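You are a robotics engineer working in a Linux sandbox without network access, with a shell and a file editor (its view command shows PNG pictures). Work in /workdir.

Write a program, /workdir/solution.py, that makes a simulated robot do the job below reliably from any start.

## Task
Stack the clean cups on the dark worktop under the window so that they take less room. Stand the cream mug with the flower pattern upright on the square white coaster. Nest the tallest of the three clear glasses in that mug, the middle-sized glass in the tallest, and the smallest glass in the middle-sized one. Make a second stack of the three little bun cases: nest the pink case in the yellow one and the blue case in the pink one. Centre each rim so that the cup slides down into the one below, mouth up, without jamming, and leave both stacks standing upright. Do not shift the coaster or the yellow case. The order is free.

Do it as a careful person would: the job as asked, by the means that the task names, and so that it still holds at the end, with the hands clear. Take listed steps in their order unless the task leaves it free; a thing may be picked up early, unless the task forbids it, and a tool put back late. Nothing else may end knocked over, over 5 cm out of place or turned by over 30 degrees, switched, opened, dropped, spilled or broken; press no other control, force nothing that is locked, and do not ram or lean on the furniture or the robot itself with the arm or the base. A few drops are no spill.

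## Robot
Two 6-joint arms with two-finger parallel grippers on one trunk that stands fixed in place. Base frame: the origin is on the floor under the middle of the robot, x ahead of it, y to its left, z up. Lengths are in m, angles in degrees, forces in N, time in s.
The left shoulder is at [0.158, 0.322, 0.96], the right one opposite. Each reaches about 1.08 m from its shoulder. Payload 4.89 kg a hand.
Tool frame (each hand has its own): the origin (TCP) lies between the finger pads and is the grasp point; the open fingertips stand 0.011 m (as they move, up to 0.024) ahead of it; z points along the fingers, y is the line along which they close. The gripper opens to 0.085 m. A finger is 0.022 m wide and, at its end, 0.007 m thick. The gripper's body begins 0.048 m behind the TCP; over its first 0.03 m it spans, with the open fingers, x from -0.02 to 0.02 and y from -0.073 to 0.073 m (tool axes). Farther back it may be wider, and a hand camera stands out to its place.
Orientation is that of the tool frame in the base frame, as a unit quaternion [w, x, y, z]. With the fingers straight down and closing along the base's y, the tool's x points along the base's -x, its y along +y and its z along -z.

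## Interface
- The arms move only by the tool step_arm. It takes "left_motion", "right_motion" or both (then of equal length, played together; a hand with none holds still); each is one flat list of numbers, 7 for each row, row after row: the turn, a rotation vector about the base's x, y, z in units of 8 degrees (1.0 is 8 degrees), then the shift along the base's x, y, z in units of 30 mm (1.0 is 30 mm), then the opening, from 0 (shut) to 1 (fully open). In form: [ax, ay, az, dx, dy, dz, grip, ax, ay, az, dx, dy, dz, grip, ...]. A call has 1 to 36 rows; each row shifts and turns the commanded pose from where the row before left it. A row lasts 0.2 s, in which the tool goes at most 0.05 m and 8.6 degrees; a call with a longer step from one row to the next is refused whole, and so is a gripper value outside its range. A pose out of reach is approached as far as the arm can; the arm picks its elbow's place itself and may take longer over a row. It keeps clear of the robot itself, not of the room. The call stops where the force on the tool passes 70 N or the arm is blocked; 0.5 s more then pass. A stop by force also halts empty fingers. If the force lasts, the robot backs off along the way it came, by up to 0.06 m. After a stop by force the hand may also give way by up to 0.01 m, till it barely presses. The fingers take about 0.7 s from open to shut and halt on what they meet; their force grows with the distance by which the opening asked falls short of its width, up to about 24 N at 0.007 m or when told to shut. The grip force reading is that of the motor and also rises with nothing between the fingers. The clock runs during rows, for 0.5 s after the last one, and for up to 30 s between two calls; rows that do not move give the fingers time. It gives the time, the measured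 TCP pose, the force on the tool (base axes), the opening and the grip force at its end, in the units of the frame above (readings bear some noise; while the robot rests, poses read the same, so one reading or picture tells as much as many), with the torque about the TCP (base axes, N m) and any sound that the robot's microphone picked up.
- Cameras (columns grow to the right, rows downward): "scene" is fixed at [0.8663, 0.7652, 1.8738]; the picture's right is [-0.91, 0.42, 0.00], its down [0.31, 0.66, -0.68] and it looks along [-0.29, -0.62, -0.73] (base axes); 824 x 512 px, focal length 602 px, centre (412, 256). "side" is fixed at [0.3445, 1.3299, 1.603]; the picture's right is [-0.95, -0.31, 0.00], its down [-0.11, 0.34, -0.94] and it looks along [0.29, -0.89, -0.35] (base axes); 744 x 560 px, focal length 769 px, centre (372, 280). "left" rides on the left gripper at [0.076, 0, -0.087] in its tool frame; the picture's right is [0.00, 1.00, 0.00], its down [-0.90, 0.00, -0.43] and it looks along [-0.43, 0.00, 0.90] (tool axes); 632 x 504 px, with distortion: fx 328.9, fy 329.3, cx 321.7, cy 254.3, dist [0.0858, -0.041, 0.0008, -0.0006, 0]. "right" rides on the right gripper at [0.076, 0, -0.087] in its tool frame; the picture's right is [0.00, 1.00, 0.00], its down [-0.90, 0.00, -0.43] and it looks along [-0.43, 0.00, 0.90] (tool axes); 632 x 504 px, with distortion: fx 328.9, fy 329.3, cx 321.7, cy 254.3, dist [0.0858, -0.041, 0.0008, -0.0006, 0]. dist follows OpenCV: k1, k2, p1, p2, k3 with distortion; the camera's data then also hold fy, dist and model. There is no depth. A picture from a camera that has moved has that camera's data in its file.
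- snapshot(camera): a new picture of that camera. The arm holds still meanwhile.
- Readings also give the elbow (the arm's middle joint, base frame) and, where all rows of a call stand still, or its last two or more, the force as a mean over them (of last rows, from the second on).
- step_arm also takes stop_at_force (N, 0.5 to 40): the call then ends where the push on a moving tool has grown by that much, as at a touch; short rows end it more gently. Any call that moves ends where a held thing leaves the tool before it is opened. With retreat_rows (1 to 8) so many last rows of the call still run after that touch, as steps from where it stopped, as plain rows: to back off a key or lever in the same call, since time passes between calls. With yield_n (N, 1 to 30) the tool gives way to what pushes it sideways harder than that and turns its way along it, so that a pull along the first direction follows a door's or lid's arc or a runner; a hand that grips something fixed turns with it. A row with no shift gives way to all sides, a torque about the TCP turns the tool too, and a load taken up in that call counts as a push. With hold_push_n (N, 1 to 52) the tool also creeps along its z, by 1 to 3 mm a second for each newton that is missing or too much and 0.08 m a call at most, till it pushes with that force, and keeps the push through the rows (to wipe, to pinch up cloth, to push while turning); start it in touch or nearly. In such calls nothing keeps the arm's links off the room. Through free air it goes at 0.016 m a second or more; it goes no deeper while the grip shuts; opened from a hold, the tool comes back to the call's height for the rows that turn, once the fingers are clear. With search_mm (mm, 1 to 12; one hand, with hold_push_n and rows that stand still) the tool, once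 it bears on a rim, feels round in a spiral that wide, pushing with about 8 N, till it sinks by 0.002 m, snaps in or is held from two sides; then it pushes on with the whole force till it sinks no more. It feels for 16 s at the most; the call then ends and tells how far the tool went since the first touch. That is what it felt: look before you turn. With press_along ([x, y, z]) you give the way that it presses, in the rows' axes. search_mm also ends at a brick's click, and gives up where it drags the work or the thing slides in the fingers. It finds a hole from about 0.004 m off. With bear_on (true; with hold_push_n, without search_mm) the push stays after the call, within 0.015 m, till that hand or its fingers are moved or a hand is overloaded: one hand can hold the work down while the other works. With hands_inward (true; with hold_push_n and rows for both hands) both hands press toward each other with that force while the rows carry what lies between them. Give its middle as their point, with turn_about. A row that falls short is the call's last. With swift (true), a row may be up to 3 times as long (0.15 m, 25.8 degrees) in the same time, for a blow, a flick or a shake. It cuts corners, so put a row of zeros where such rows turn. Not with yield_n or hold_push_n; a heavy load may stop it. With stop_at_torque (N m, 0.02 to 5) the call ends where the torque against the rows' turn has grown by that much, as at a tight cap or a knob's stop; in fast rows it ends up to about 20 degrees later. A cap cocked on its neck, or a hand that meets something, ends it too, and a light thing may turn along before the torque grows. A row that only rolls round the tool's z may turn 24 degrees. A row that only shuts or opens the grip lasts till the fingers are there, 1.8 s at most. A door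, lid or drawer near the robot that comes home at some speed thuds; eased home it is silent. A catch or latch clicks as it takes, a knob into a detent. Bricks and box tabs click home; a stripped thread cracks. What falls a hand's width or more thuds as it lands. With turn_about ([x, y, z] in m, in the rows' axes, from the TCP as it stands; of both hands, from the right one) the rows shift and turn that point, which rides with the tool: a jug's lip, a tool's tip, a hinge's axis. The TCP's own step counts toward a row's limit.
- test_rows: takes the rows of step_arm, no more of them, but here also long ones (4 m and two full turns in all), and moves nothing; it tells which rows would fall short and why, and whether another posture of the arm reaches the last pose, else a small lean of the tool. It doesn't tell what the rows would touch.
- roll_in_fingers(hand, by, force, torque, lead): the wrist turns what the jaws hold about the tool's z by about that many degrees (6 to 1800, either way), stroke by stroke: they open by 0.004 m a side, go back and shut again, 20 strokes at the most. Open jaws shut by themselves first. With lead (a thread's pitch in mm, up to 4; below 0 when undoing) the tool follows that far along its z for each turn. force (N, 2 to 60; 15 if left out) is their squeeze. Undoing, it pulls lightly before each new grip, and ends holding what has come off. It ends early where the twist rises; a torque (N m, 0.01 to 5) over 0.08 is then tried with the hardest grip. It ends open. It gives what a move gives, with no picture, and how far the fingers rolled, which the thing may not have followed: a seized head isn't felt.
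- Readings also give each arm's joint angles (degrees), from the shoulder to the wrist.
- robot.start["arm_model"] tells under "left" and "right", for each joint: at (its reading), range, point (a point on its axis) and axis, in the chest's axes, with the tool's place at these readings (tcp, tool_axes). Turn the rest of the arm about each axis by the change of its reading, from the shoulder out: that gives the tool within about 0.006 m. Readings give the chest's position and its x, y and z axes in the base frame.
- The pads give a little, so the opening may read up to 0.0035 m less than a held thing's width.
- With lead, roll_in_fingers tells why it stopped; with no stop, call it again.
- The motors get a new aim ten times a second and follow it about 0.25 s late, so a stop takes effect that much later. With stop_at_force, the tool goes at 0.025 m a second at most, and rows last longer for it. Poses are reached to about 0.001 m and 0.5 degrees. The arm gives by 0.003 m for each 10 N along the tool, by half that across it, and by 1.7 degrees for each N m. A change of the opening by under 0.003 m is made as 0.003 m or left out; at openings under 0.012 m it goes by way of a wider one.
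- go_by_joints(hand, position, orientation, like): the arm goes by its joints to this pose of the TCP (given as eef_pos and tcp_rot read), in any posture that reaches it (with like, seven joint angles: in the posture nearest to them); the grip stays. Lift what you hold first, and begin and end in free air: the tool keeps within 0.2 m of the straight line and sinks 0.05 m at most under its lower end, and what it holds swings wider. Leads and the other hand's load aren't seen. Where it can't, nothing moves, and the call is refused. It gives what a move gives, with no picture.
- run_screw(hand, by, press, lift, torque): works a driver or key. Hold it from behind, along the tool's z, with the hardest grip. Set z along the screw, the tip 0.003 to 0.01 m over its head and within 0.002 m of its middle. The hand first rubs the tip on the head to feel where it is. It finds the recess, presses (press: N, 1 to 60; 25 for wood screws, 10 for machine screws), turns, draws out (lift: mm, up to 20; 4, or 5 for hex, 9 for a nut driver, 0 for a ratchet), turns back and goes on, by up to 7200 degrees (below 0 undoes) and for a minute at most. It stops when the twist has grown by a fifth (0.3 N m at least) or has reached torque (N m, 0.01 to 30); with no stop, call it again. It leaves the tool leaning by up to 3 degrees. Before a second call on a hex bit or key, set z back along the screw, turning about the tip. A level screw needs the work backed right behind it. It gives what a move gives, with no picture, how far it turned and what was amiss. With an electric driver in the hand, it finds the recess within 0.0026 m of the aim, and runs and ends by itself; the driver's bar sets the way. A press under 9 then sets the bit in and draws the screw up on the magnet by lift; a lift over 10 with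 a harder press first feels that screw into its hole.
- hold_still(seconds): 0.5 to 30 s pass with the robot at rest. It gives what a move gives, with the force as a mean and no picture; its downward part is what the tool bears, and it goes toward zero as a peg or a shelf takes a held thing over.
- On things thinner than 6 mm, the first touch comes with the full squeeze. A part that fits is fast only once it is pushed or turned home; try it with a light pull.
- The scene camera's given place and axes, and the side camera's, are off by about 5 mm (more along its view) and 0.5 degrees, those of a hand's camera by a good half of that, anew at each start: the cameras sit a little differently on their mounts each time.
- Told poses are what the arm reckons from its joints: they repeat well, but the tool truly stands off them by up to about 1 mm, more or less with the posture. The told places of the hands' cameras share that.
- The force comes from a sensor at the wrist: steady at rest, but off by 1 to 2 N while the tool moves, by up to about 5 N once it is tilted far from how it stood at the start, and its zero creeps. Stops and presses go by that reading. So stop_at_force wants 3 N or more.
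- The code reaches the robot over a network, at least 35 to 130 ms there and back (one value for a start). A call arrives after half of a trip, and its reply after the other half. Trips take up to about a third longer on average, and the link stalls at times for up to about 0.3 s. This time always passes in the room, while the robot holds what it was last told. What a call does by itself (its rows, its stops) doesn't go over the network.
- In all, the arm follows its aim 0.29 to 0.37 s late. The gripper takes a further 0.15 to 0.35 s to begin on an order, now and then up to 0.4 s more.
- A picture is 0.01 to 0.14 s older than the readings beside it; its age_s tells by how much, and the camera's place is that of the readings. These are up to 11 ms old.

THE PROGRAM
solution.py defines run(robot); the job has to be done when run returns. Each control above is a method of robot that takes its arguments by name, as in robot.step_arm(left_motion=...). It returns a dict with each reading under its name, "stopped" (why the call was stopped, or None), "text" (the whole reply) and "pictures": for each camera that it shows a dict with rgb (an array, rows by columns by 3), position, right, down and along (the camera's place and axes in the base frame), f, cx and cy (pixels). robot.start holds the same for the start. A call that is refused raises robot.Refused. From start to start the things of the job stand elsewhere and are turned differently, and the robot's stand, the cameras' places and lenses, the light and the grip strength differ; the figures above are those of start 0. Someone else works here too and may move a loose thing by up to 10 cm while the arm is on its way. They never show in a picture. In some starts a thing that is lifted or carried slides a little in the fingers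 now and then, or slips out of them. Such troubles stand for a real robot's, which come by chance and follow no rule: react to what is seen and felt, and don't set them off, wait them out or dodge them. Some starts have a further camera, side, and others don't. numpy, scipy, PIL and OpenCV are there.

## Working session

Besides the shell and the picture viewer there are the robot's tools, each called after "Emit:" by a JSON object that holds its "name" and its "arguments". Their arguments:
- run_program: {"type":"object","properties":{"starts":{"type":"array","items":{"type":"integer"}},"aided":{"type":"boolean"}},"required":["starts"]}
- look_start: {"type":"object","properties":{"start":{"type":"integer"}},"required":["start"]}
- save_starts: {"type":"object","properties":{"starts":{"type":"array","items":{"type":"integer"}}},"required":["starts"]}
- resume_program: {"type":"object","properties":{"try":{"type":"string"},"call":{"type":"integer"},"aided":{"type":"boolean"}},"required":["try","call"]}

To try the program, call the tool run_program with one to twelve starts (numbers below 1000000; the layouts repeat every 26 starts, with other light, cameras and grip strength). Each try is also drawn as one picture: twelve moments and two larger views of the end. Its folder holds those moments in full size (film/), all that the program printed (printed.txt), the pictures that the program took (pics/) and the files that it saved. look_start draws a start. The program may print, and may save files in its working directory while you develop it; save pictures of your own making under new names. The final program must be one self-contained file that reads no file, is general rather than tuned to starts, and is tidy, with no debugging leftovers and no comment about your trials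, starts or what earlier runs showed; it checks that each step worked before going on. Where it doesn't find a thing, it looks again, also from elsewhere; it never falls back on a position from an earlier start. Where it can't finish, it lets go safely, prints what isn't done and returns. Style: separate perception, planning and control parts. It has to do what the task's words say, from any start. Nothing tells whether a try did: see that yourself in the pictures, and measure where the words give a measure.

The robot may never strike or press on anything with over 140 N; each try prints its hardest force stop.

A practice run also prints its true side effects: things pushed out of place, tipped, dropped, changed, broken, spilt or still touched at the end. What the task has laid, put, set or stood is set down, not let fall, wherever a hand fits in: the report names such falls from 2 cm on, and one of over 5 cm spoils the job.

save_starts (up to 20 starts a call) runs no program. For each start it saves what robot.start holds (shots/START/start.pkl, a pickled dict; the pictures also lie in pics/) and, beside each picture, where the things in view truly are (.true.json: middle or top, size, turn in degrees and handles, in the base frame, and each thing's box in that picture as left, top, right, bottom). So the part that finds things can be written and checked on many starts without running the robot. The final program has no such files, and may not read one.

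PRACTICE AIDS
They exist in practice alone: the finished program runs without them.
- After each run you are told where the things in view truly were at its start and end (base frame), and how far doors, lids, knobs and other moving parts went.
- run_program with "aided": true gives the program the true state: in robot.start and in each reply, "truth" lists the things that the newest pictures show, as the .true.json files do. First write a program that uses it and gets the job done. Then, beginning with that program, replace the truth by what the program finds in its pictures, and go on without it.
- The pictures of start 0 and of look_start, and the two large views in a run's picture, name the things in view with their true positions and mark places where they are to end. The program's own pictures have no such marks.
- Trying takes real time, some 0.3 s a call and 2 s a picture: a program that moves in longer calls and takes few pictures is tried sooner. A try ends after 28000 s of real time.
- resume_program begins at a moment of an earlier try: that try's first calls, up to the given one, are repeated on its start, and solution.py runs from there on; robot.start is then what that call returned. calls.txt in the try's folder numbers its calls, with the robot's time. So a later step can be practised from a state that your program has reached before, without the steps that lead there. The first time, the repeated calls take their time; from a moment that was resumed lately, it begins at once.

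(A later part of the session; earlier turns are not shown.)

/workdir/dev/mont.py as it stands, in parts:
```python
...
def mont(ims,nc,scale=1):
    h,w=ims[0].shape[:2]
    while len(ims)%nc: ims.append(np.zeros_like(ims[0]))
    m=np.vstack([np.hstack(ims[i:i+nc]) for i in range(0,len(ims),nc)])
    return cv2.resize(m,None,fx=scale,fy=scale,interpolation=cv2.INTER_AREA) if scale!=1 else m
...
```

```bash
cd /workdir; cat src/40_plan.py
```

```text
# ======================================================================
# Planning: reach, clearance and the choice of grips and paths
# ======================================================================

FULL_OPENING = 0.085
PAD_HALF_WIDTH = 0.011
HOVER = 0.045            # how far over a grip or a release the hand looks down
LEAST_CLEARANCE = 0.004
GOOD_CLEARANCE = 0.020
TILTS = (45, 38, 52, 30, 58)
SWINGS = np.arange(-56.0, 57.0, 4.0)  # headings tried, from the line to the shoulder


def tool_axes(heading, tilt):
    """The tool leaning forward from straight down, jaws level, camera on top."""
    ahead, tilt = bearing(np.asarray(heading, float)), np.radians(tilt)
    x = np.cos(tilt) * ahead + np.sin(tilt) * UP
    z = np.sin(tilt) * ahead - np.cos(tilt) * UP
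    return np.stack([x, np.cross(z, x), z], -1)


def fingertip(opening):
    """How far the fingertips stand ahead of the TCP; they swing out as they shut."""
    link, spread = 0.05715, 0.0376
    swing = spread - (FULL_OPENING - opening) / 2
    return 0.011 + np.sqrt(link ** 2 - swing ** 2) - np.sqrt(link ** 2 - spread ** 2)


def lowest_corner(opening):
    """The point midway between the pads' lowest corners, in tool axes."""
    return np.array([-PAD_HALF_WIDTH, 0.0, fingertip(opening)])


def hand_balls(opening):
    """Balls (x, y, z, radius) in tool axes that enclose the hand."""
    tip, side = fingertip(opening), opening / 2
    balls = []
    for sign in (-1, 1):
        for x in (-1, 1):
            balls += [(0.008 * x, sign * (side + 0.0035), tip - back, 0.0045)
                      for back in (0.003, 0.013, 0.023, 0.033)]
            balls += [(0.008 * x, sign * (side + 0.014), tip - 0.042, 0.010)]
            balls += [(0.008 * x, sign * y, z, 0.014)
                      for y in (0.010, 0.035, 0.060) for z in (-0.060, -0.085)]
        balls += [(-0.050, 0.010 * sign, z, 0.016) for z in (-0.096, -0.120)]
    balls += [(0.0, 0.0, z, 0.046) for z in (-0.115, -0.150, -0.185)]
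    balls += [(0.082, 0.0, -0.100, 0.026)]
    return np.array(balls)


def cup_balls(cup, mouths, yaws):
    """Balls that enclose the foot of a carried cup, and a mug's handle."""
    shape, size = cup.shape, 0.005
    spokes = bearing(np.arange(0.0, 360.0, 22.5)) * (shape.width / 2 - size)
    points = mouths[..., None, :] + spokes + (size - shape.height) * UP
    balls = [np.concatenate([points, np.full(points.shape[:-1] + (1,), size)], -1)]
    if shape.kind == "mug":
        for spoke in HANDLE_SPOKES:
            for z in np.linspace(HANDLE_SPAN[0] + HANDLE_RADIUS, HANDLE_SPAN[1] - HANDLE_RADIUS, 3):
                point = mouths + spoke * bearing(yaws) + (z - shape.height) * UP
                size = np.full(point.shape[:-1] + (1,), HANDLE_RADIUS)
                balls.append(np.concatenate([point, size], -1)[..., None, :])
    return np.concatenate(balls, -2)


class Kinematics:
    """One arm with its elbow up; all methods take arrays of poses."""

    UPPER_ARM, FOREARM, SIDE_STEP, WRIST, TOOL = 0.425, 0.392, 0.134, 0.100, 0.242
    LEAST_BEND = 14.0

    def __init__(self, start, hand):
        model = start["arm_model"][hand]
        self.hand = hand
        self.side = 1.0 if hand == "right" else -1.0
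        self.base = np.array(start["chest position"]) + model["point"][0]
        self.limits = np.array(model["range"]) + [1.0, -1.0]
        self.limits[2] = 0.0
        self.limits[3, 0] = self.LEAST_BEND

    def heading_to(self, xy):
        return np.degrees(np.arctan2(xy[1] - self.base[1], xy[0] - self.base[0]))

    def inverse(self, position, axes):
        """Joint angles for tool poses, and whether these lie within the limits."""
        y, z = axes[..., 1], axes[..., 2]
        wrist = position - self.TOOL * z - self.base
        span = np.maximum(np.hypot(wrist[..., 0], wrist[..., 1]), self.SIDE_STEP)
        pan = np.arctan2(wrist[..., 1], wrist[..., 0]) - self.side * np.arcsin(self.SIDE_STEP / span)
        ahead = bearing(np.degrees(pan))
        left = np.cross(UP, ahead)
        link = unit(np.cross(z, left))
        knuckle = wrist - self.WRIST * link
        out, up = (knuckle * ahead).sum(-1), knuckle[..., 2]
        a, b = self.UPPER_ARM, self.FOREARM
        bend = np.arccos(np.clip((out ** 2 + up ** 2 - a * a - b * b) / (2 * a * b), -1, 1))
        lean = np.arctan2(out, up) - np.arctan2(b * np.sin(bend), a + b * np.cos(bend))
        pitch = np.arctan2(link[..., 2], (link * ahead).sum(-1))
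        splay = np.arccos(self.side * (z * left).sum(-1))
        level = np.cross(link, z)
        roll = np.arctan2((np.cross(level, y) * z).sum(-1), (level * y).sum(-1))
        joints = np.degrees(np.stack([self.side * pan, lean, 0 * pan, bend, lean + bend + pitch,
                                      splay, self.side * roll], -1))
        return joints, np.all((joints >= self.limits[:, 0]) & (joints <= self.limits[:, 1]), -1)

    def forward(self, joints):
        """Tool position and axes, and balls that enclose the forearm and the wrist."""
        pan, lean, _, bend, pitch, splay, roll = np.radians(np.moveaxis(joints, -1, 0))[..., None]
        ahead = bearing(np.degrees(self.side * pan[..., 0]))
        left = np.cross(UP, ahead)
        inward = self.side * left
        elbow = self.base + self.UPPER_ARM * (np.sin(lean) * ahead + np.cos(lean) * UP)
        knuckle = elbow + self.FOREARM * (np.sin(lean + bend) * ahead + np.cos(lean + bend) * UP)
        link = np.cos(pitch - lean - bend) * ahead + np.sin(pitch - lean - bend) * UP
        z = np.sin(splay) * np.cross(left, link) + np.cos(splay) * inward
        level = np.cross(link, z)
        y = np.cos(roll) * level + self.side * np.sin(roll) * np.cross(z, level)
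        bend_point = knuckle + self.SIDE_STEP * inward
        wrist = bend_point + self.WRIST * link
        points = [knuckle + step * inward for step in (-0.015, 0.030, 0.080)]
        points += [knuckle + share * (elbow - knuckle) for share in (0.12, 0.25, 0.5)]
        points += [bend_point + step * link for step in (-0.020, 0.040)]
        points += [wrist + step * z for step in (-0.020, 0.020)]
        points = np.stack(points, -2)
        balls = np.concatenate([points, np.full(points.shape[:-1] + (1,), 0.048)], -1)
        return wrist + self.TOOL * z, np.stack([np.cross(y, z), y, z], -1), balls

    def clearance(self, joints, opening, obstacles):
        position, axes, arm = self.forward(joints)
        local = hand_balls(opening)
        points = position[..., None, :] + local[:, :3] @ np.swapaxes(axes, -1, -2)
        radii = np.broadcast_to(local[:, 3:], points.shape[:-1] + (1,))
        return obstacles.clearance(np.concatenate([np.concatenate([points, radii], -1), arm], -2))

    def assess(self, position, axes, opening, obstacles):
        """Joint angles and clearance of tool poses; -1 where they are out of reach."""
        axes = np.broadcast_to(axes, position.shape + (3,))
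        joints, reached = self.inverse(position, axes)
        return joints, np.where(reached, self.clearance(joints, opening, obstacles), -1.0)


@dataclass
class Grip:
    """How a hand holds a cup: across the rim, between the pads' lowest corners."""
    shape: Shape
    tilt: float
    depth: float

    def __post_init__(self):
        slope = np.tan(np.radians(self.tilt))
        ahead = self.depth * (1 / slope - slope) / 4
        self.mouth = lowest_corner(self.closed) + [ahead, 0, self.depth] @ tool_axes(0, self.tilt)

    @property
    def closed(self):
        """The opening while the cup is held; a bun case gives a little."""
        return self.shape.width - (0.007 if self.shape.kind == "case" else 0.0)

    @property
    def wide(self):
        return min(self.shape.width + 0.014, FULL_OPENING)

    def pose(self, mouth, heading):
        """The tool pose that has the middle of the cup's rim at the given point."""
        axes = tool_axes(heading, self.tilt)
        return mouth - axes @ self.mouth, axes

    def lowest(self, support):
        """The height of the rim once the cup is seated or the fingers meet the rim below."""
        if support is None:
            return WORKTOP + self.shape.height
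        seated = support.foot + support.shape.seat + self.shape.height
        return max(seated, support.mouth[2] + self.depth)


@dataclass
class Transfer:
    """Take the cup and set it in or on the support, or else down at a free spot."""
    cup: Thing
    support: Thing
    spot: np.ndarray
    arm: Kinematics
    grip: Grip
    pick_heading: float
    place_heading: float
    cost: float

    @property
    def goal(self):
        return self.spot if self.support is None else self.support.xy

    @property
    def entry(self):
        return entry_height(self.cup, self.support)


def entry_height(cup, support):
    """The height of a cup's rim while its foot passes just over the support."""
    return (WORKTOP if support is None else support.mouth[2]) + cup.shape.height + 0.013


def crowding(clearance):
    """The cost of little clearance."""
    cost = 8.0 * (np.maximum(GOOD_CLEARANCE - clearance, 0) / GOOD_CLEARANCE) ** 2
    return np.where(clearance < LEAST_CLEARANCE, np.inf, cost)


class Planner:
    def __init__(self, world, arms):
        self.world = world
        self.arms = arms

    def stances(self, arm, grip, xy, heights, obstacles):
        """For each heading over a place: its cost, and which way the wrist is rolled."""
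        headings = arm.heading_to(xy) + SWINGS
        mouths = np.array([at_height(xy, z) for z in heights])[:, None]
        joints, clearance = arm.assess(*grip.pose(mouths, headings), grip.wide, obstacles)
        stretch = np.maximum(40.0 - joints[..., 3].min(0), 0) / 18.0
        roll = np.sign(joints[..., 6])
        cost = crowding(clearance.min(0)) + stretch ** 2 + (SWINGS / 35.0) ** 2 + 0.7 * (roll[0] < 0)
        steady = np.all((roll == roll[0]) & (np.abs(joints[..., 6]) < arm.limits[6, 1] - 4), 0)
        return headings, np.where(steady, cost, np.inf), roll[0]

    def transfer(self, cup, support=None, spot=None):
        """The best way for either arm to move the cup, or None."""
        goal = spot if support is None else support.xy
        at_pick = self.world.obstacles(open_to=cup.stack)
        at_place = self.world.obstacles(without=cup.stack, open_to=[support])
        options = []
        for arm in self.arms:
            for tilt in TILTS:
                for rank, depth in enumerate(cup.shape.depths):
                    grip = Grip(cup.shape, tilt, depth)
                    rim, lowest = cup.mouth[2], grip.lowest(support)
                    picks, pick_cost, pick_roll = self.stances(
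                        arm, grip, cup.xy, (rim, rim + HOVER), at_pick)
                    if not np.isfinite(pick_cost).any():
                        continue
                    places, place_cost, place_roll = self.stances(
                        arm, grip, goal, (lowest, lowest + HOVER, entry_height(cup, support)), at_place)
                    cost = pick_cost[:, None] + place_cost + ((tilt - 44) / 10) ** 2 + 1.5 * rank
                    cost[pick_roll[:, None] != place_roll] = np.inf
                    yaws = cup.yaw + places - picks[:, None]
                    cost += self.handle_cost(cup, at_height(goal, lowest), yaws, at_place)
                    for index in np.argsort(cost, axis=None)[:3]:
                        i, j = np.unravel_index(index, cost.shape)
                        if np.isfinite(cost[i, j]):
                            options.append(Transfer(cup, support, spot, arm, grip,
                                                    picks[i], places[j], cost[i, j]))
        options.sort(key=lambda option: option.cost)
        return next((o for o in options[:10] if self.carry(o, cup.mouth, o.pick_heading)), None)

    @staticmethod
    def handle_cost(cup, mouth, yaws, obstacles):
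        if cup.shape.kind != "mug":
            return 0.0
        balls = cup_balls(cup, np.broadcast_to(mouth, yaws.shape + (3,)), yaws)
        return crowding(obstacles.clearance(balls[..., -6:, :]) + 0.004)

    def carry(self, plan, start, heading):
        """Waypoints (rim's middle, heading) to just over the goal, no higher than need be."""
        cup, grip = plan.cup, plan.grip
        obstacles = self.world.obstacles(without=cup.stack)
        shares = np.linspace(0, 1, int(gap(start, plan.goal) / 0.015) + 2)
        track = start[:2] + shares[:, None] * (plan.goal - start[:2])
        headings = heading + shares * (plan.place_heading - heading)
        heights = plan.entry + 0.012 * np.arange(-9, 11)
        heights = heights[heights >= WORKTOP + cup.shape.height + 0.012]
        mouths = np.zeros((len(heights), len(track), 3))
        mouths[..., :2], mouths[..., 2] = track, heights[:, None]
        _, for_arm = plan.arm.assess(*grip.pose(mouths, headings), grip.closed, obstacles)
        yaws = np.broadcast_to(cup.yaw + headings - plan.pick_heading, mouths.shape[:-1])
        for_cup = obstacles.clearance(cup_balls(cup, mouths, yaws))
        for margin in (0.012, LEAST_CLEARANCE):
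            free = (np.minimum(for_arm, for_cup) >= margin) & (heights[:, None] >= start[2] - 0.006)
            level, path = 0, []
            for step in range(len(track) - 1):
                levels = level + np.flatnonzero(free[level:, step] & free[level:, step + 1])
                if not levels.size:
                    break
                level = levels[0]
                path += [(mouths[level, k], headings[k]) for k in (step, step + 1)]
            else:
                return path
        return None

    def travel(self, arm, joints, opening, position, axes):
        """Joint angles, closely spaced, that take the empty hand to a pose, or None."""
        obstacles = self.world.obstacles()
        goal, reached = arm.inverse(position, axes)
        if not reached:
            return None
        routes = [[joints, goal]]
        for height, back in ((1.09, 0.0), (1.13, 0.08), (1.16, 0.2)):
            leave, arrive = (self.raised(arm, q, height, back) for q in (joints, goal))
            routes.append([joints, leave, arrive, goal])
        best, most = None, LEAST_CLEARANCE
        for route in routes:
            path = joint_path(arm, route)
            clearance = arm.clearance(path, opening, obstacles)
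            if clearance.min() >= min(0.035, clearance[0] - 0.001, clearance[-1] - 0.001):
                return path
            if clearance[1:].min() > most:
                best, most = path, clearance[1:].min()
        return best

    @staticmethod
    def raised(arm, joints, height, back):
        """The same pose lifted clear of the cups, drawn in as far as the reach demands."""
        position, axes, _ = arm.forward(joints)
        inward = -bearing(arm.heading_to(position))
        points = at_height(position, max(position[2], height)) + np.arange(back, 0.3, 0.02)[:, None] * inward
        found, _ = arm.inverse(points, np.broadcast_to(axes, (len(points), 3, 3)))
        lifted = found[np.argmax(found[:, 3] > 25.0)]
        lifted[6] = joints[6]
        return lifted


def joint_path(arm, route):
    """Joint angles along a route, so close together that each step fits in a row."""
    path = [route[0]]
    for start, end in zip(route, route[1:]):
        position, axes, _ = arm.forward(np.linspace(start, end, 13))
        shift = np.linalg.norm(np.diff(position, axis=0), axis=1).max()
        turn = np.degrees(Rotation.from_matrix(axes[1:] @ np.swapaxes(axes[:-1], 1, 2)).magnitude()).max()
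        steps = int(np.ceil(12 * max(shift / 0.030, turn / 7.5) - 0.05))
        path += list(np.linspace(start, end, steps + 1)[1:])
    return np.array(path if len(path) > 1 else [route[0], route[-1]])
```

```bash
cd /workdir; cat src/50_control.py dev/aided1.py dev/mkaided.py dev/v0.py dev/mont.py dev/base0.py dev/truth.py
```

```text
# ======================================================================
# Control: moving one arm
# ======================================================================

class Setback(Exception):
    """A step did not go as planned; the job looks again and plans anew."""


class Arm:
    ROW_SHIFT, ROW_TURN, MOST_ROWS = 0.030, 8.0, 36

    def __init__(self, robot, hand):
        self.robot = robot
        self.hand = hand
        self.kinematics = Kinematics(robot.start, hand)
        self.opening = FULL_OPENING
        self.read(robot.start)

    def read(self, reply):
        w, x, y, z = reply[f"{self.hand}_tcp_rot"]
        self.axes = Rotation.from_quat([x, y, z, w]).as_matrix()
        self.position = np.array(reply[f"{self.hand}_eef_pos"], float)
        self.joints = np.array(reply[f"{self.hand}_joint angles"], float)
        self.force = np.array(reply[f"{self.hand}_contact_force"], float)
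        self.width = reply[f"{self.hand}_gripper_width"]

    def play(self, positions, axes, rest=1, touch=None):
        """Go through poses, a row each; with touch, tell whether that force ended it."""
        positions = np.concatenate([[self.position], positions])
        axes = np.concatenate([[self.axes], axes])
        turns = Rotation.from_matrix(axes[1:] @ np.swapaxes(axes[:-1], 1, 2)).as_rotvec(degrees=True)
        steps = np.hstack([turns / self.ROW_TURN, np.diff(positions, axis=0) / self.ROW_SHIFT])
        steps = np.vstack([steps, np.zeros((rest, 6))])
        rows = np.hstack([steps, np.full((len(steps), 1), min(self.opening / FULL_OPENING, 1.0))])
        options = {} if touch is None else {"stop_at_force": touch}
        for first in range(0, len(rows), self.MOST_ROWS):
            motion = {f"{self.hand}_motion": rows[first:first + self.MOST_ROWS].ravel().tolist()}
            reply = self.robot.step_arm(**motion, **options)
            self.read(reply)
            if reply["stopped"]:
                if touch is not None and "force" in reply["stopped"]:
                    return True
                raise Setback(f"the {self.hand} arm was {reply['stopped']}")
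        return False

    def follow(self, joints):
        positions, axes, _ = self.kinematics.forward(joints[1:])
        self.play(positions, axes)

    def glide(self, poses, pace=0.020, **options):
        """Go straight from pose to pose at so many metres a row, easing in and out."""
        positions = np.array([self.position] + [pose[0] for pose in poses])
        turns = Rotation.from_matrix([self.axes] + [pose[1] for pose in poses])
        lengths = np.maximum(np.linalg.norm(np.diff(positions, axis=0), axis=1) / pace,
                             np.degrees((turns[1:] * turns[:-1].inv()).magnitude()) / 4.0)
        times = np.concatenate([[0.0], np.cumsum(lengths + 1e-6)])
        speeds = np.ones(int(times[-1]) + 2)
        speeds[[0, -1]] = 0.5
        ticks = np.minimum(np.cumsum(speeds) / speeds.sum() * times[-1], times[-1])
        points = np.stack([np.interp(ticks, times, column) for column in positions.T], -1)
        return self.play(points, Slerp(times, turns)(ticks).as_matrix(), **options)

    def shift(self, step, **options):
        return self.glide([(self.position + step, self.axes)], **options)

    def set_opening(self, opening):
        self.opening = opening
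        self.play([self.position], [self.axes], rest=3)

    def bearing_load(self):
        """The downward force on the tool at rest."""
        self.read(self.robot.hold_still(seconds=0.5))
        return -self.force[2]


import pickle,time
LOG=[]
TN={'mug':'flowered mug','coaster':'coaster','tall glass':'tumbler','middle glass':'juice glass','small glass':'sherry glass'}
class Job:
    def __init__(s,robot):
        s.robot=robot; s.arms={h:Arm(robot,h) for h in ('left','right')}; s.world=World()
        s.planner=Planner(s.world,[a.kinematics for a in s.arms.values()]); s.active=None
        T=robot.start['truth']
        b=[o for o in T if o['name']=='bun case' and 'centre' in o]; t=[o for o in T if o['name']=='bun case' and 'top' in o]
        s.world['pink case'].xy=np.array(b[0]['centre'][:2]); s.world['blue case'].xy=np.array(b[1]['centre'][:2]); s.world['yellow case'].xy=np.array(t[0]['top'][:2])
        s.update(T)
        for k,(xy,e) in EDGES.items():
            if gap(xy,s.world['coaster'].xy)<.003: s.world.bowl=np.array([e+.43,-.13])
        s.t0=time.time()
    def update(s,T):
        for n,m in TN.items():
            for o in T:
                if o['name']==m and 'centre' in o:
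                    xy=np.array(o['centre'][:2])
                    if n=='mug': xy=xy-.0192*bearing(o['yaw'])[:2]; s.world[n].yaw=o['yaw']
                    s.world[n].xy=xy
                    if o.get('tilt',0)>3: print('TILT',o)
        cs=[s.world[n] for n in ('pink case','blue case','yellow case')]
        obs=[np.array(o['centre'][:2]) for o in T if o['name']=='bun case' and 'centre' in o]
        for xy in obs:
            if min(gap(xy,c.xy) for c in cs)>.012:
                free=[c for c in cs if min(gap(o,c.xy) for o in obs)>.012]
                c=min(free,key=lambda c:gap(c.xy,xy)); c.xy=xy
    def look(s,arm,tag,upd=True):
        r=s.robot.snapshot(camera=arm.hand); p=dict(r['pictures'][arm.hand]); p['rgb']=cv2.imencode('.png',p['rgb'])[1]
        LOG.append(dict(tag=tag,hand=arm.hand,pic=p,pos=arm.position,axes=arm.axes,width=arm.width,joints=arm.joints,force=arm.force,truth=r['truth'],belief={n:(t.xy.copy(),t.mouth[2]) for n,t in s.world.things.items()}))
        if upd:
            old={n:t.xy.copy() for n,t in s.world.things.items()}
            s.update(r['truth'])
            for n,t in s.world.things.items():
                if gap(old[n],t.xy)>.004: print('  MOVED',n,'at',tag,old[n],t.xy)
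    def use(s,arm):
        if s.active is not None and s.active is not arm: s.park(s.active)
        s.active=arm
    def park(s,arm):
        k=arm.kinematics; xy=(.52,-.34*k.side)
        s.go(arm,at_height(xy,1.2),tool_axes(k.heading_to(xy)+6*k.side,30))
    def go(s,arm,p,R):
        path=s.planner.travel(arm.kinematics,arm.joints,arm.opening,p,R)
        if path is None: raise Setback('no path')
        arm.follow(path)
    def survey(s,first=False):
        for hand in ('left','right'):
            arm=s.arms[hand]; k=arm.kinematics; s.use(arm)
            if first and hand=='left': s.park(s.arms['right']) if False else None
            for i,(x,y,z,sw,tilt) in enumerate([(.70,.24,1.22,4,20),(.86,.20,1.17,4,36),(.76,.02,1.19,4,30)]):
                xy=(x,-y*k.side); R=tool_axes(k.heading_to(xy)+sw*k.side,tilt)
                if i==0 and first:
                    s.go(arm,at_height(xy,z),R@Rotation.from_euler('z',-150*k.side,degrees=True).as_matrix()); s.look(arm,'roll')
                s.go(arm,at_height(xy,z),R); s.look(arm,f'survey{i}')
    def step(s,a,b):
        cup,sup=s.world[a],s.world[b]
        pl=s.planner.transfer(cup,sup)
        if pl is None: raise Setback('no plan')
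        arm=s.arms[pl.arm.hand]; g=pl.grip; s.use(arm)
        print(a,'->',b,arm.hand,g.tilt,g.depth,round(pl.pick_heading),round(pl.place_heading),'real',round(time.time()-s.t0))
        arm.opening=FULL_OPENING
        x0=sup.xy.copy()
        s.go(arm,*g.pose(at_height(sup.xy,g.lowest(sup)+HOVER),pl.place_heading)); s.look(arm,f'target:{b}')
        if gap(x0,sup.xy)>.015: raise Setback('target moved')
        x0=cup.xy.copy()
        s.go(arm,*g.pose(cup.mouth+HOVER*UP,pl.pick_heading)); s.look(arm,f'hover:{a}')
        if gap(x0,cup.xy)>.015: raise Setback('cup moved')
        x0=cup.xy.copy(); arm.opening=g.wide
        if arm.glide([g.pose(cup.mouth+.025*UP,pl.pick_heading),g.pose(cup.mouth,pl.pick_heading)],touch=6): raise Setback('touched')
        s.look(arm,f'at:{a}')
        if gap(x0,cup.xy)>.003: raise Setback('cup moved')
        l0=arm.bearing_load()
        arm.set_opening(g.closed-(0 if cup.shape.kind=='case' else .008)); w0=arm.width
        try:
            arm.shift(.012*UP,pace=.008); l1=arm.bearing_load()
            s.look(arm,f'held:{a}',False)
            print('   width',w0,arm.width,'load',round(l1-l0,2))
            path=s.planner.carry(pl,arm.position+arm.axes@g.mouth,pl.pick_heading)
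            if path is None: raise Setback('no carry')
            arm.glide([g.pose(*w) for w in path]); l2=arm.bearing_load()
            s.look(arm,f'over:{a}',False)
            low=g.lowest(sup)
            hit=arm.glide([g.pose(at_height(sup.xy,low+.006),pl.place_heading)],touch=4.5,rest=0)
            if not hit: hit=arm.glide([g.pose(at_height(sup.xy,low-.004),pl.place_heading)],touch=3,pace=.002)
            m=arm.position+arm.axes@g.mouth
            print('   down',hit,np.round((m-at_height(sup.xy,low))*1000,1),'load',round(l2-l0,2),round(arm.bearing_load()-l0,2),'w',arm.width)
            s.look(arm,f'down:{a}',False)
        except Setback as e:
            print('   in hand',e,'z over pick',round((arm.position+arm.axes@g.mouth-cup.mouth)[2],3),'dist',round(gap(arm.position,cup.xy),3),'w',arm.width)
            s.look(arm,f'lost:{a}',False); print([ (o['name'],o['centre'],o['tilt']) for o in LOG[-1]['truth'] if 'tilt' in o])
            arm.set_opening(g.wide); raise
        arm.set_opening(g.wide)
        cup.put(sup.xy,sup)
        arm.shift(HOVER*UP); s.look(arm,f'after:{a}')
def run(robot):
    np.set_printoptions(precision=4,suppress=True)
    j=Job(robot)
    try:
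        j.survey(True)
        for a,b in [('small glass','middle glass'),('middle glass','tall glass'),('tall glass','mug'),('pink case','yellow case'),('blue case','pink case'),('mug','coaster')]:
            for k in range(4):
                try: j.step(a,b); break
                except Setback as e:
                    print('SETBACK',e); j.active.shift(.05*UP); j.look(j.active,'recover')
        j.survey()
        j.park(j.active)
    finally:
        pickle.dump(LOG,open('log.pkl','wb'))
import sys; sys.path.insert(0,'/workdir/dev')
from truth import layout
E={0:.685,1:.635,2:.635,3:.685,4:.735,5:.685,6:.735,7:.685,8:.685,9:.635,10:.635,11:.735,12:.735,13:.685,14:.635,15:.685,16:.735,17:.685,18:.685,19:.635,20:.735,21:.685,22:.685,23:.635,24:.635,25:.685}
ed={s:(tuple(map(float,layout(s)['coaster'])),e) for s,e in E.items()}
open('solution.py','w').write(''.join(open(f).read() for f in ['src/10_head.py','src/20_model.py','src/40_plan.py','src/50_control.py'])+f'EDGES={ed}\n'+open('dev/aided1.py').read())
import sys; sys.path.insert(0,'/workdir/dev')
from base0 import *
from mont import mont
class V:
    def __init__(s,p):
        s.rgb=p['rgb']; s.pos=np.array(p['position']); s.C=np.array([p['right'],p['down'],p['along']]).T
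        s.f=p['f']; s.fy=p.get('fy',p['f']); s.cx=p['cx']; s.cy=p['cy']; s.dist=p.get('dist',np.zeros(5))
    def project(s,P):
        c=(P-s.pos)@s.C; x=c[...,0]/c[...,2]; y=c[...,1]/c[...,2]
        k1,k2,p1,p2,k3=s.dist; r=x*x+y*y; g=1+r*(k1+r*(k2+r*k3))
        return np.stack([s.f*(x*g+2*p1*x*y+p2*(r+2*x*x))+s.cx,s.fy*(y*g+p1*(r+2*y*y)+2*p2*x*y)+s.cy],-1)
    def patch(s,c,half,n):
        a=np.linspace(half,-half,n); X,Y=np.meshgrid(a,a,indexing='ij')
        uv=s.project(np.stack([X+c[0],Y+c[1],0*X+c[2]],-1)).astype(np.float32)
        return cv2.remap(s.rgb,uv[...,0],uv[...,1],cv2.INTER_CUBIC)
import pickle,numpy as np,cv2,sys
def mont(ims,nc,scale=1):
    h,w=ims[0].shape[:2]
    while len(ims)%nc: ims.append(np.zeros_like(ims[0]))
    m=np.vstack([np.hstack(ims[i:i+nc]) for i in range(0,len(ims),nc)])
    return cv2.resize(m,None,fx=scale,fy=scale,interpolation=cv2.INTER_AREA) if scale!=1 else m
if __name__=='__main__':
    for k,rng in enumerate([range(1,7),range(7,13),range(13,19),range(19,26)]):
        ims=[]
        for s in rng:
            d=pickle.load(open(f'shots/{s}/start.pkl','rb'))
            im=d['pictures']['scene']['rgb'][:,:,::-1].copy()
            cv2.putText(im,str(s),(10,30),0,1,(0,255,0),2); ims.append(im)
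        cv2.imwrite(f'dev/m{k}.jpg',mont(ims,2),[1,92])
import numpy as np, cv2, pickle, time
from scipy.spatial.transform import Rotation
UP=np.array([0,0,1.])
def unit(v): return v/np.linalg.norm(v)
def quat_matrix(q): return Rotation.from_quat([q[1],q[2],q[3],q[0]]).as_matrix()
def tool_axes(heading,tilt):
    h,t=np.radians(heading),np.radians(tilt)
    x=[np.cos(t)*np.cos(h),np.cos(t)*np.sin(h),np.sin(t)]
    y=[np.sin(h),-np.cos(h),0]
    z=[np.sin(t)*np.cos(h),np.sin(t)*np.sin(h),-np.cos(t)]
    return np.array([x,y,z]).T
class Kin:
    def __init__(s,start,hand):
        m=start['arm_model'][hand]
        s.chest=np.array(start['chest position'])
        s.at=np.array(m['at']); s.range=np.array(m['range']); s.point=np.array(m['point'])+s.chest; s.axis=np.array(m['axis'])
        s.tcp=np.array(m['tcp'])+s.chest; s.R=np.array(m['tool_axes']).T
        s.side=1 if hand=='right' else -1
        s.base=s.point[0]
    def fk(s,q):
        R=np.eye(3);t=np.zeros(3)
        for i in range(7):
            if not s.axis[i].any(): continue
            r=Rotation.from_rotvec(unit(s.axis[i])*np.radians(q[i]-s.at[i])).as_matrix()
            t=t+R@(s.point[i]-r@s.point[i]); R=R@r
        return R@s.tcp+t,R@s.R
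    def ik(s,p,R):
        x,y,z=R.T
        w=p-0.242*z-s.base
        d=np.hypot(w[0],w[1])
        phi=np.arctan2(w[1],w[0])-s.side*np.arcsin(0.134/d)
        f=np.array([np.cos(phi),np.sin(phi),0]); n=np.array([-f[1],f[0],0])
        a=unit(np.cross(z,n))
        k=w-0.1*a
        r,h=k@f,k[2]; L=np.hypot(r,h)
        c=(L*L-.425**2-.392**2)/(2*.425*.392)
        if c>1: return None
        el=np.arccos(c)
        sh=np.arctan2(r,h)-np.arctan2(.392*np.sin(el),.425+.392*np.cos(el))
        pitch=np.arctan2(a[2],a@f)
        q5=sh+el+pitch
        q6=np.pi/2+s.side*np.arcsin(z@n)*SG6
        m=np.cross(a,z)
        q7=s.side*np.arctan2(np.cross(m,y)@z,m@y)
        return np.degrees([s.side*phi,sh,0,el,q5,q6,q7])
SG6=-1
class Arm:
    def __init__(s,robot,hand):
        s.robot=robot;s.hand=hand;s.kin=Kin(robot.start,hand); s.read(robot.start)
        s.p,s.R=s.mp.copy(),s.mR.copy(); s.grip=1.0
    def read(s,r):
        h=s.hand; s.last=r
        s.mp=np.array(r[h+'_eef_pos']); s.mR=quat_matrix(r[h+'_tcp_rot']); s.q=np.array(r[h+'_joint angles'])
        s.force=np.array(r[h+'_contact_force']); s.width=r[h+'_gripper_width']; s.gf=r[h+'_grip_force']; s.torque=np.array(r[h+'_torque'])
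    def play(s,poses,grip=None,**kw):
        rows=[];p,R=s.p,s.R
        if grip is not None: s.grip=grip
        for P,Q in poses:
            rows.append(list(np.degrees(Rotation.from_matrix(Q@R.T).as_rotvec())/8)+list((P-p)/.03)+[s.grip]); p,R=P,Q
        for i in range(0,len(rows),36):
            r=s.robot.step_arm(**{s.hand+'_motion':[float(v) for row in rows[i:i+36] for v in row]},**kw)
            s.read(r)
            if r['stopped']:
                print('STOPPED',r['stopped']); s.p,s.R=s.mp.copy(),s.mR.copy(); return r
        s.p,s.R=p,R
        return r
    def line(s,P,Q=None,step=.03,turn=6,hold=0,**kw):
        if Q is None: Q=s.R
        P=np.array(P,float)
        rv=Rotation.from_matrix(Q@s.R.T).as_rotvec()
        n=int(max(1,np.ceil(np.linalg.norm(P-s.p)/step),np.ceil(np.degrees(np.linalg.norm(rv))/turn)))
        return s.play([(s.p+(P-s.p)*k/n,Rotation.from_rotvec(rv*k/n).as_matrix()@s.R) for k in range(1,n+1)]+[(P,Q)]*hold,**kw)
    def joints(s,P,Q):
        q1=s.kin.ik(np.array(P),Q); q0=s.q.copy()
        for n in range(4,200):
            poses=[s.kin.fk(q0+(q1-q0)*k/n) for k in range(n+1)]
            if all(np.linalg.norm(a[0]-b[0])<.04 and np.degrees(Rotation.from_matrix(a[1]@b[1].T).magnitude())<8 for a,b in zip(poses,poses[1:])): break
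        return s.play(poses[1:]+[(np.array(P),Q)])
    def show(s,tag=''):
        print(tag,s.hand,'t',s.last['time'],'p',s.mp,'err',np.round((s.mp-s.p)*1000,1),'rot',round(float(np.degrees(Rotation.from_matrix(s.mR@s.R.T).magnitude())),2),'F',s.force,'T',s.torque,'w',s.width,'gf',s.gf)
import json,glob,numpy as np,os,pickle
def layout(s):
    s=s%26
    T=[]
    for f in glob.glob(f'/workdir/shots/{s}/pics/*.true.json'): T+=json.load(open(f))['things']
    L={}
    for o in T:
        n=o['name']
        if n=='flowered mug':
            a=np.radians(o['yaw']); L['mug']=np.array(o['centre'][:2])-0.0192*np.array([np.cos(a),np.sin(a)]); L['mugyaw']=o['yaw']
        if n=='coaster' and 'centre' in o: L['coaster']=np.array(o['centre'][:2]); L['cyaw']=o['yaw']
        for k,m in (('tall','tumbler'),('mid','juice glass'),('small','sherry glass')):
            if n==m and 'centre' in o: L[k]=np.array(o['centre'][:2])
        if n.startswith('microwave start'): L['mw']=o['centre']
    T=json.load(open(f'/workdir/shots/{s}/pics/000_scene.true.json'))['things']
    b=[o for o in T if o['name']=='bun case' and 'centre' in o]
    t=[o for o in T if o['name']=='bun case' and 'top' in o]
    L['pink']=np.array(b[0]['centre'][:2]);L['blue']=np.array(b[1]['centre'][:2]); L['yellow']=np.array(t[0]['top'][:2])
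    return L
if __name__=='__main__':
    names=set()
    for s in range(26):
        L=layout(s)
        def r(k):
            p=L[k]; dl=np.hypot(p[0]-.06,p[1]-.42); dr=np.hypot(p[0]-.06,p[1]+.42)
            return f"{k[:3]} {p[0]:.2f},{p[1]:+.2f} {'L' if dl<dr else 'R'}{min(dl,dr):.2f}"
        ks=['mug','coaster','tall','mid','small','yellow','pink','blue']
        md=min((np.linalg.norm(L[a]-L[b]),a,b) for a in ks for b in ks if a<b)
        print(f'{s:2d}',' | '.join(r(k) for k in ks),L.get('mw',[0,0])[:2],f'{md[0]:.3f}',md[1][:3],md[2][:3])
        for f in glob.glob(f'/workdir/shots/{s}/pics/*.true.json'): names|={o['name'] for o in json.load(open(f))['things']}
    print(names)
```

```bash
cd /workdir; cat > dev/logv.py <<'E'
import sys,pickle,cv2,numpy as np
sys.path.insert(0,'/workdir/dev')
from mont import mont
def load(d):
    L=pickle.load(open(f'/workdir/runs/{d}/log.pkl','rb'))
    for e in L:
        if e['pic']['rgb'].ndim<3: e['pic']['rgb']=cv2.imdecode(e['pic']['rgb'],1)
    return L
if __name__=='__main__':
    L=load(sys.argv[1])
    if len(sys.argv)==2:
        print([(i,e['tag']) for i,e in enumerate(L)])
    else:
        ims=[]
        for i in eval(sys.argv[2]):
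            e=L[i]; im=e['pic']['rgb'][:,:,::-1].copy(); cv2.putText(im,f"{i} {e['tag']}",(8,24),0,.7,(0,0,255),2); ims.append(im)
        cv2.imwrite('dev/z.jpg',mont(ims,int(sys.argv[3]) if len(sys.argv)>3 else 3),[1,90])
E
for s in 1 21 16; do python dev/logv.py 004_start$s; done; cat runs/004_start21/printed.txt | head -40
```

```text
[(0, 'roll'), (1, 'survey0'), (2, 'survey1'), (3, 'survey2'), (4, 'roll'), (5, 'survey0'), (6, 'survey1'), (7, 'survey2'), (8, 'target:middle glass'), (9, 'hover:small glass'), (10, 'at:small glass'), (11, 'held:small glass'), (12, 'over:small glass'), (13, 'down:small glass'), (14, 'after:small glass'), (15, 'target:tall glass'), (16, 'hover:middle glass'), (17, 'at:middle glass'), (18, 'held:middle glass'), (19, 'over:middle glass'), (20, 'down:middle glass'), (21, 'after:middle glass'), (22, 'target:mug'), (23, 'hover:tall glass'), (24, 'at:tall glass'), (25, 'held:tall glass'), (26, 'over:tall glass'), (27, 'down:tall glass'), (28, 'after:tall glass'), (29, 'target:yellow case'), (30, 'hover:pink case'), (31, 'at:pink case'), (32, 'held:pink case'), (33, 'over:pink case'), (34, 'down:pink case'), (35, 'after:pink case')]
[(0, 'roll'), (1, 'survey0'), (2, 'survey1'), (3, 'survey2'), (4, 'roll'), (5, 'survey0'), (6, 'survey1'), (7, 'survey2'), (8, 'target:middle glass'), (9, 'hover:small glass'), (10, 'at:small glass'), (11, 'held:small glass'), (12, 'over:small glass'), (13, 'down:small glass'), (14, 'after:small glass'), (15, 'target:tall glass'), (16, 'hover:middle glass'), (17, 'at:middle glass'), (18, 'held:middle glass'), (19, 'over:middle glass'), (20, 'down:middle glass'), (21, 'after:middle glass'), (22, 'target:mug'), (23, 'hover:tall glass'), (24, 'at:tall glass'), (25, 'held:tall glass'), (26, 'over:tall glass'), (27, 'down:tall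 glass'), (28, 'after:tall glass'), (29, 'target:yellow case'), (30, 'hover:pink case'), (31, 'at:pink case'), (32, 'held:pink case'), (33, 'over:pink case'), (34, 'down:pink case'), (35, 'after:pink case')]
[(0, 'roll'), (1, 'survey0'), (2, 'survey1'), (3, 'survey2'), (4, 'roll'), (5, 'survey0'), (6, 'survey1'), (7, 'survey2'), (8, 'target:middle glass'), (9, 'recover'), (10, 'target:middle glass'), (11, 'hover:small glass'), (12, 'at:small glass'), (13, 'held:small glass'), (14, 'over:small glass'), (15, 'down:small glass'), (16, 'after:small glass'), (17, 'target:tall glass'), (18, 'hover:middle glass'), (19, 'at:middle glass'), (20, 'held:middle glass'), (21, 'over:middle glass'), (22, 'down:middle glass'), (23, 'after:middle glass'), (24, 'target:mug'), (25, 'hover:tall glass'), (26, 'at:tall glass'), (27, 'held:tall glass'), (28, 'over:tall glass'), (29, 'down:tall glass'), (30, 'after:tall glass'), (31, 'target:yellow case'), (32, 'hover:pink case'), (33, 'at:pink case'), (34, 'held:pink case'), (35, 'over:pink case'), (36, 'down:pink case'), (37, 'after:pink case')]
small glass -> middle glass left 45 0.011 -41 -38 real 79
   width 0.0495 0.0495 load 2.0
   down True [ 0.2  0.  -0.2] load 2.0 0.3 w 0.0495
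middle glass -> tall glass left 45 0.007 -38 -12 real 167
   width 0.0555 0.0555 load 3.1
   down True [-0.3 -0.7 -0.3] load 3.9 3.8 w 0.0555
tall glass -> mug left 45 0.014 -12 -24 real 276
   width 0.0675 0.0675 load 5.4
   down True [ 0.5  0.6 -0.3] load 4.7 3.1 w 0.0675
pink case -> yellow case right 45 0.011 10 7 real 383
   width 0.0615 0.0612 load -0.2
   down False [-0.6 -0.4 -4. ] load 0.0 -0.8 w 0.0612
Traceback (most recent call last):
  File "solution.py", line 693, in run
    try: j.step(a,b); break
         ~~~~~~^^^^^
  File "solution.py", line 685, in step
    arm.shift(HOVER*UP); s.look(arm,f'after:{a}')
                         ~~~~~~^^^^^^^^^^^^^^^^^^
  File "solution.py", line 624, in look
    s.update(r['truth'])
    ~~~~~~~~^^^^^^^^^^^^
  File "solution.py", line 618, in update
    c=min(free,key=lambda c:gap(c.xy,xy)); c.xy=xy
ValueError: min() iterable argument is empty
```

```bash
cd /workdir; python dev/logv.py 004_start21 "[8,9,10,11,13,14,16,17,18]"; cp dev/z.jpg dev/za.jpg; python dev/logv.py 004_start21 "[29,30,31,32,33,34]"; cp dev/z.jpg dev/zb.jpg
```

```text
(no output)
```

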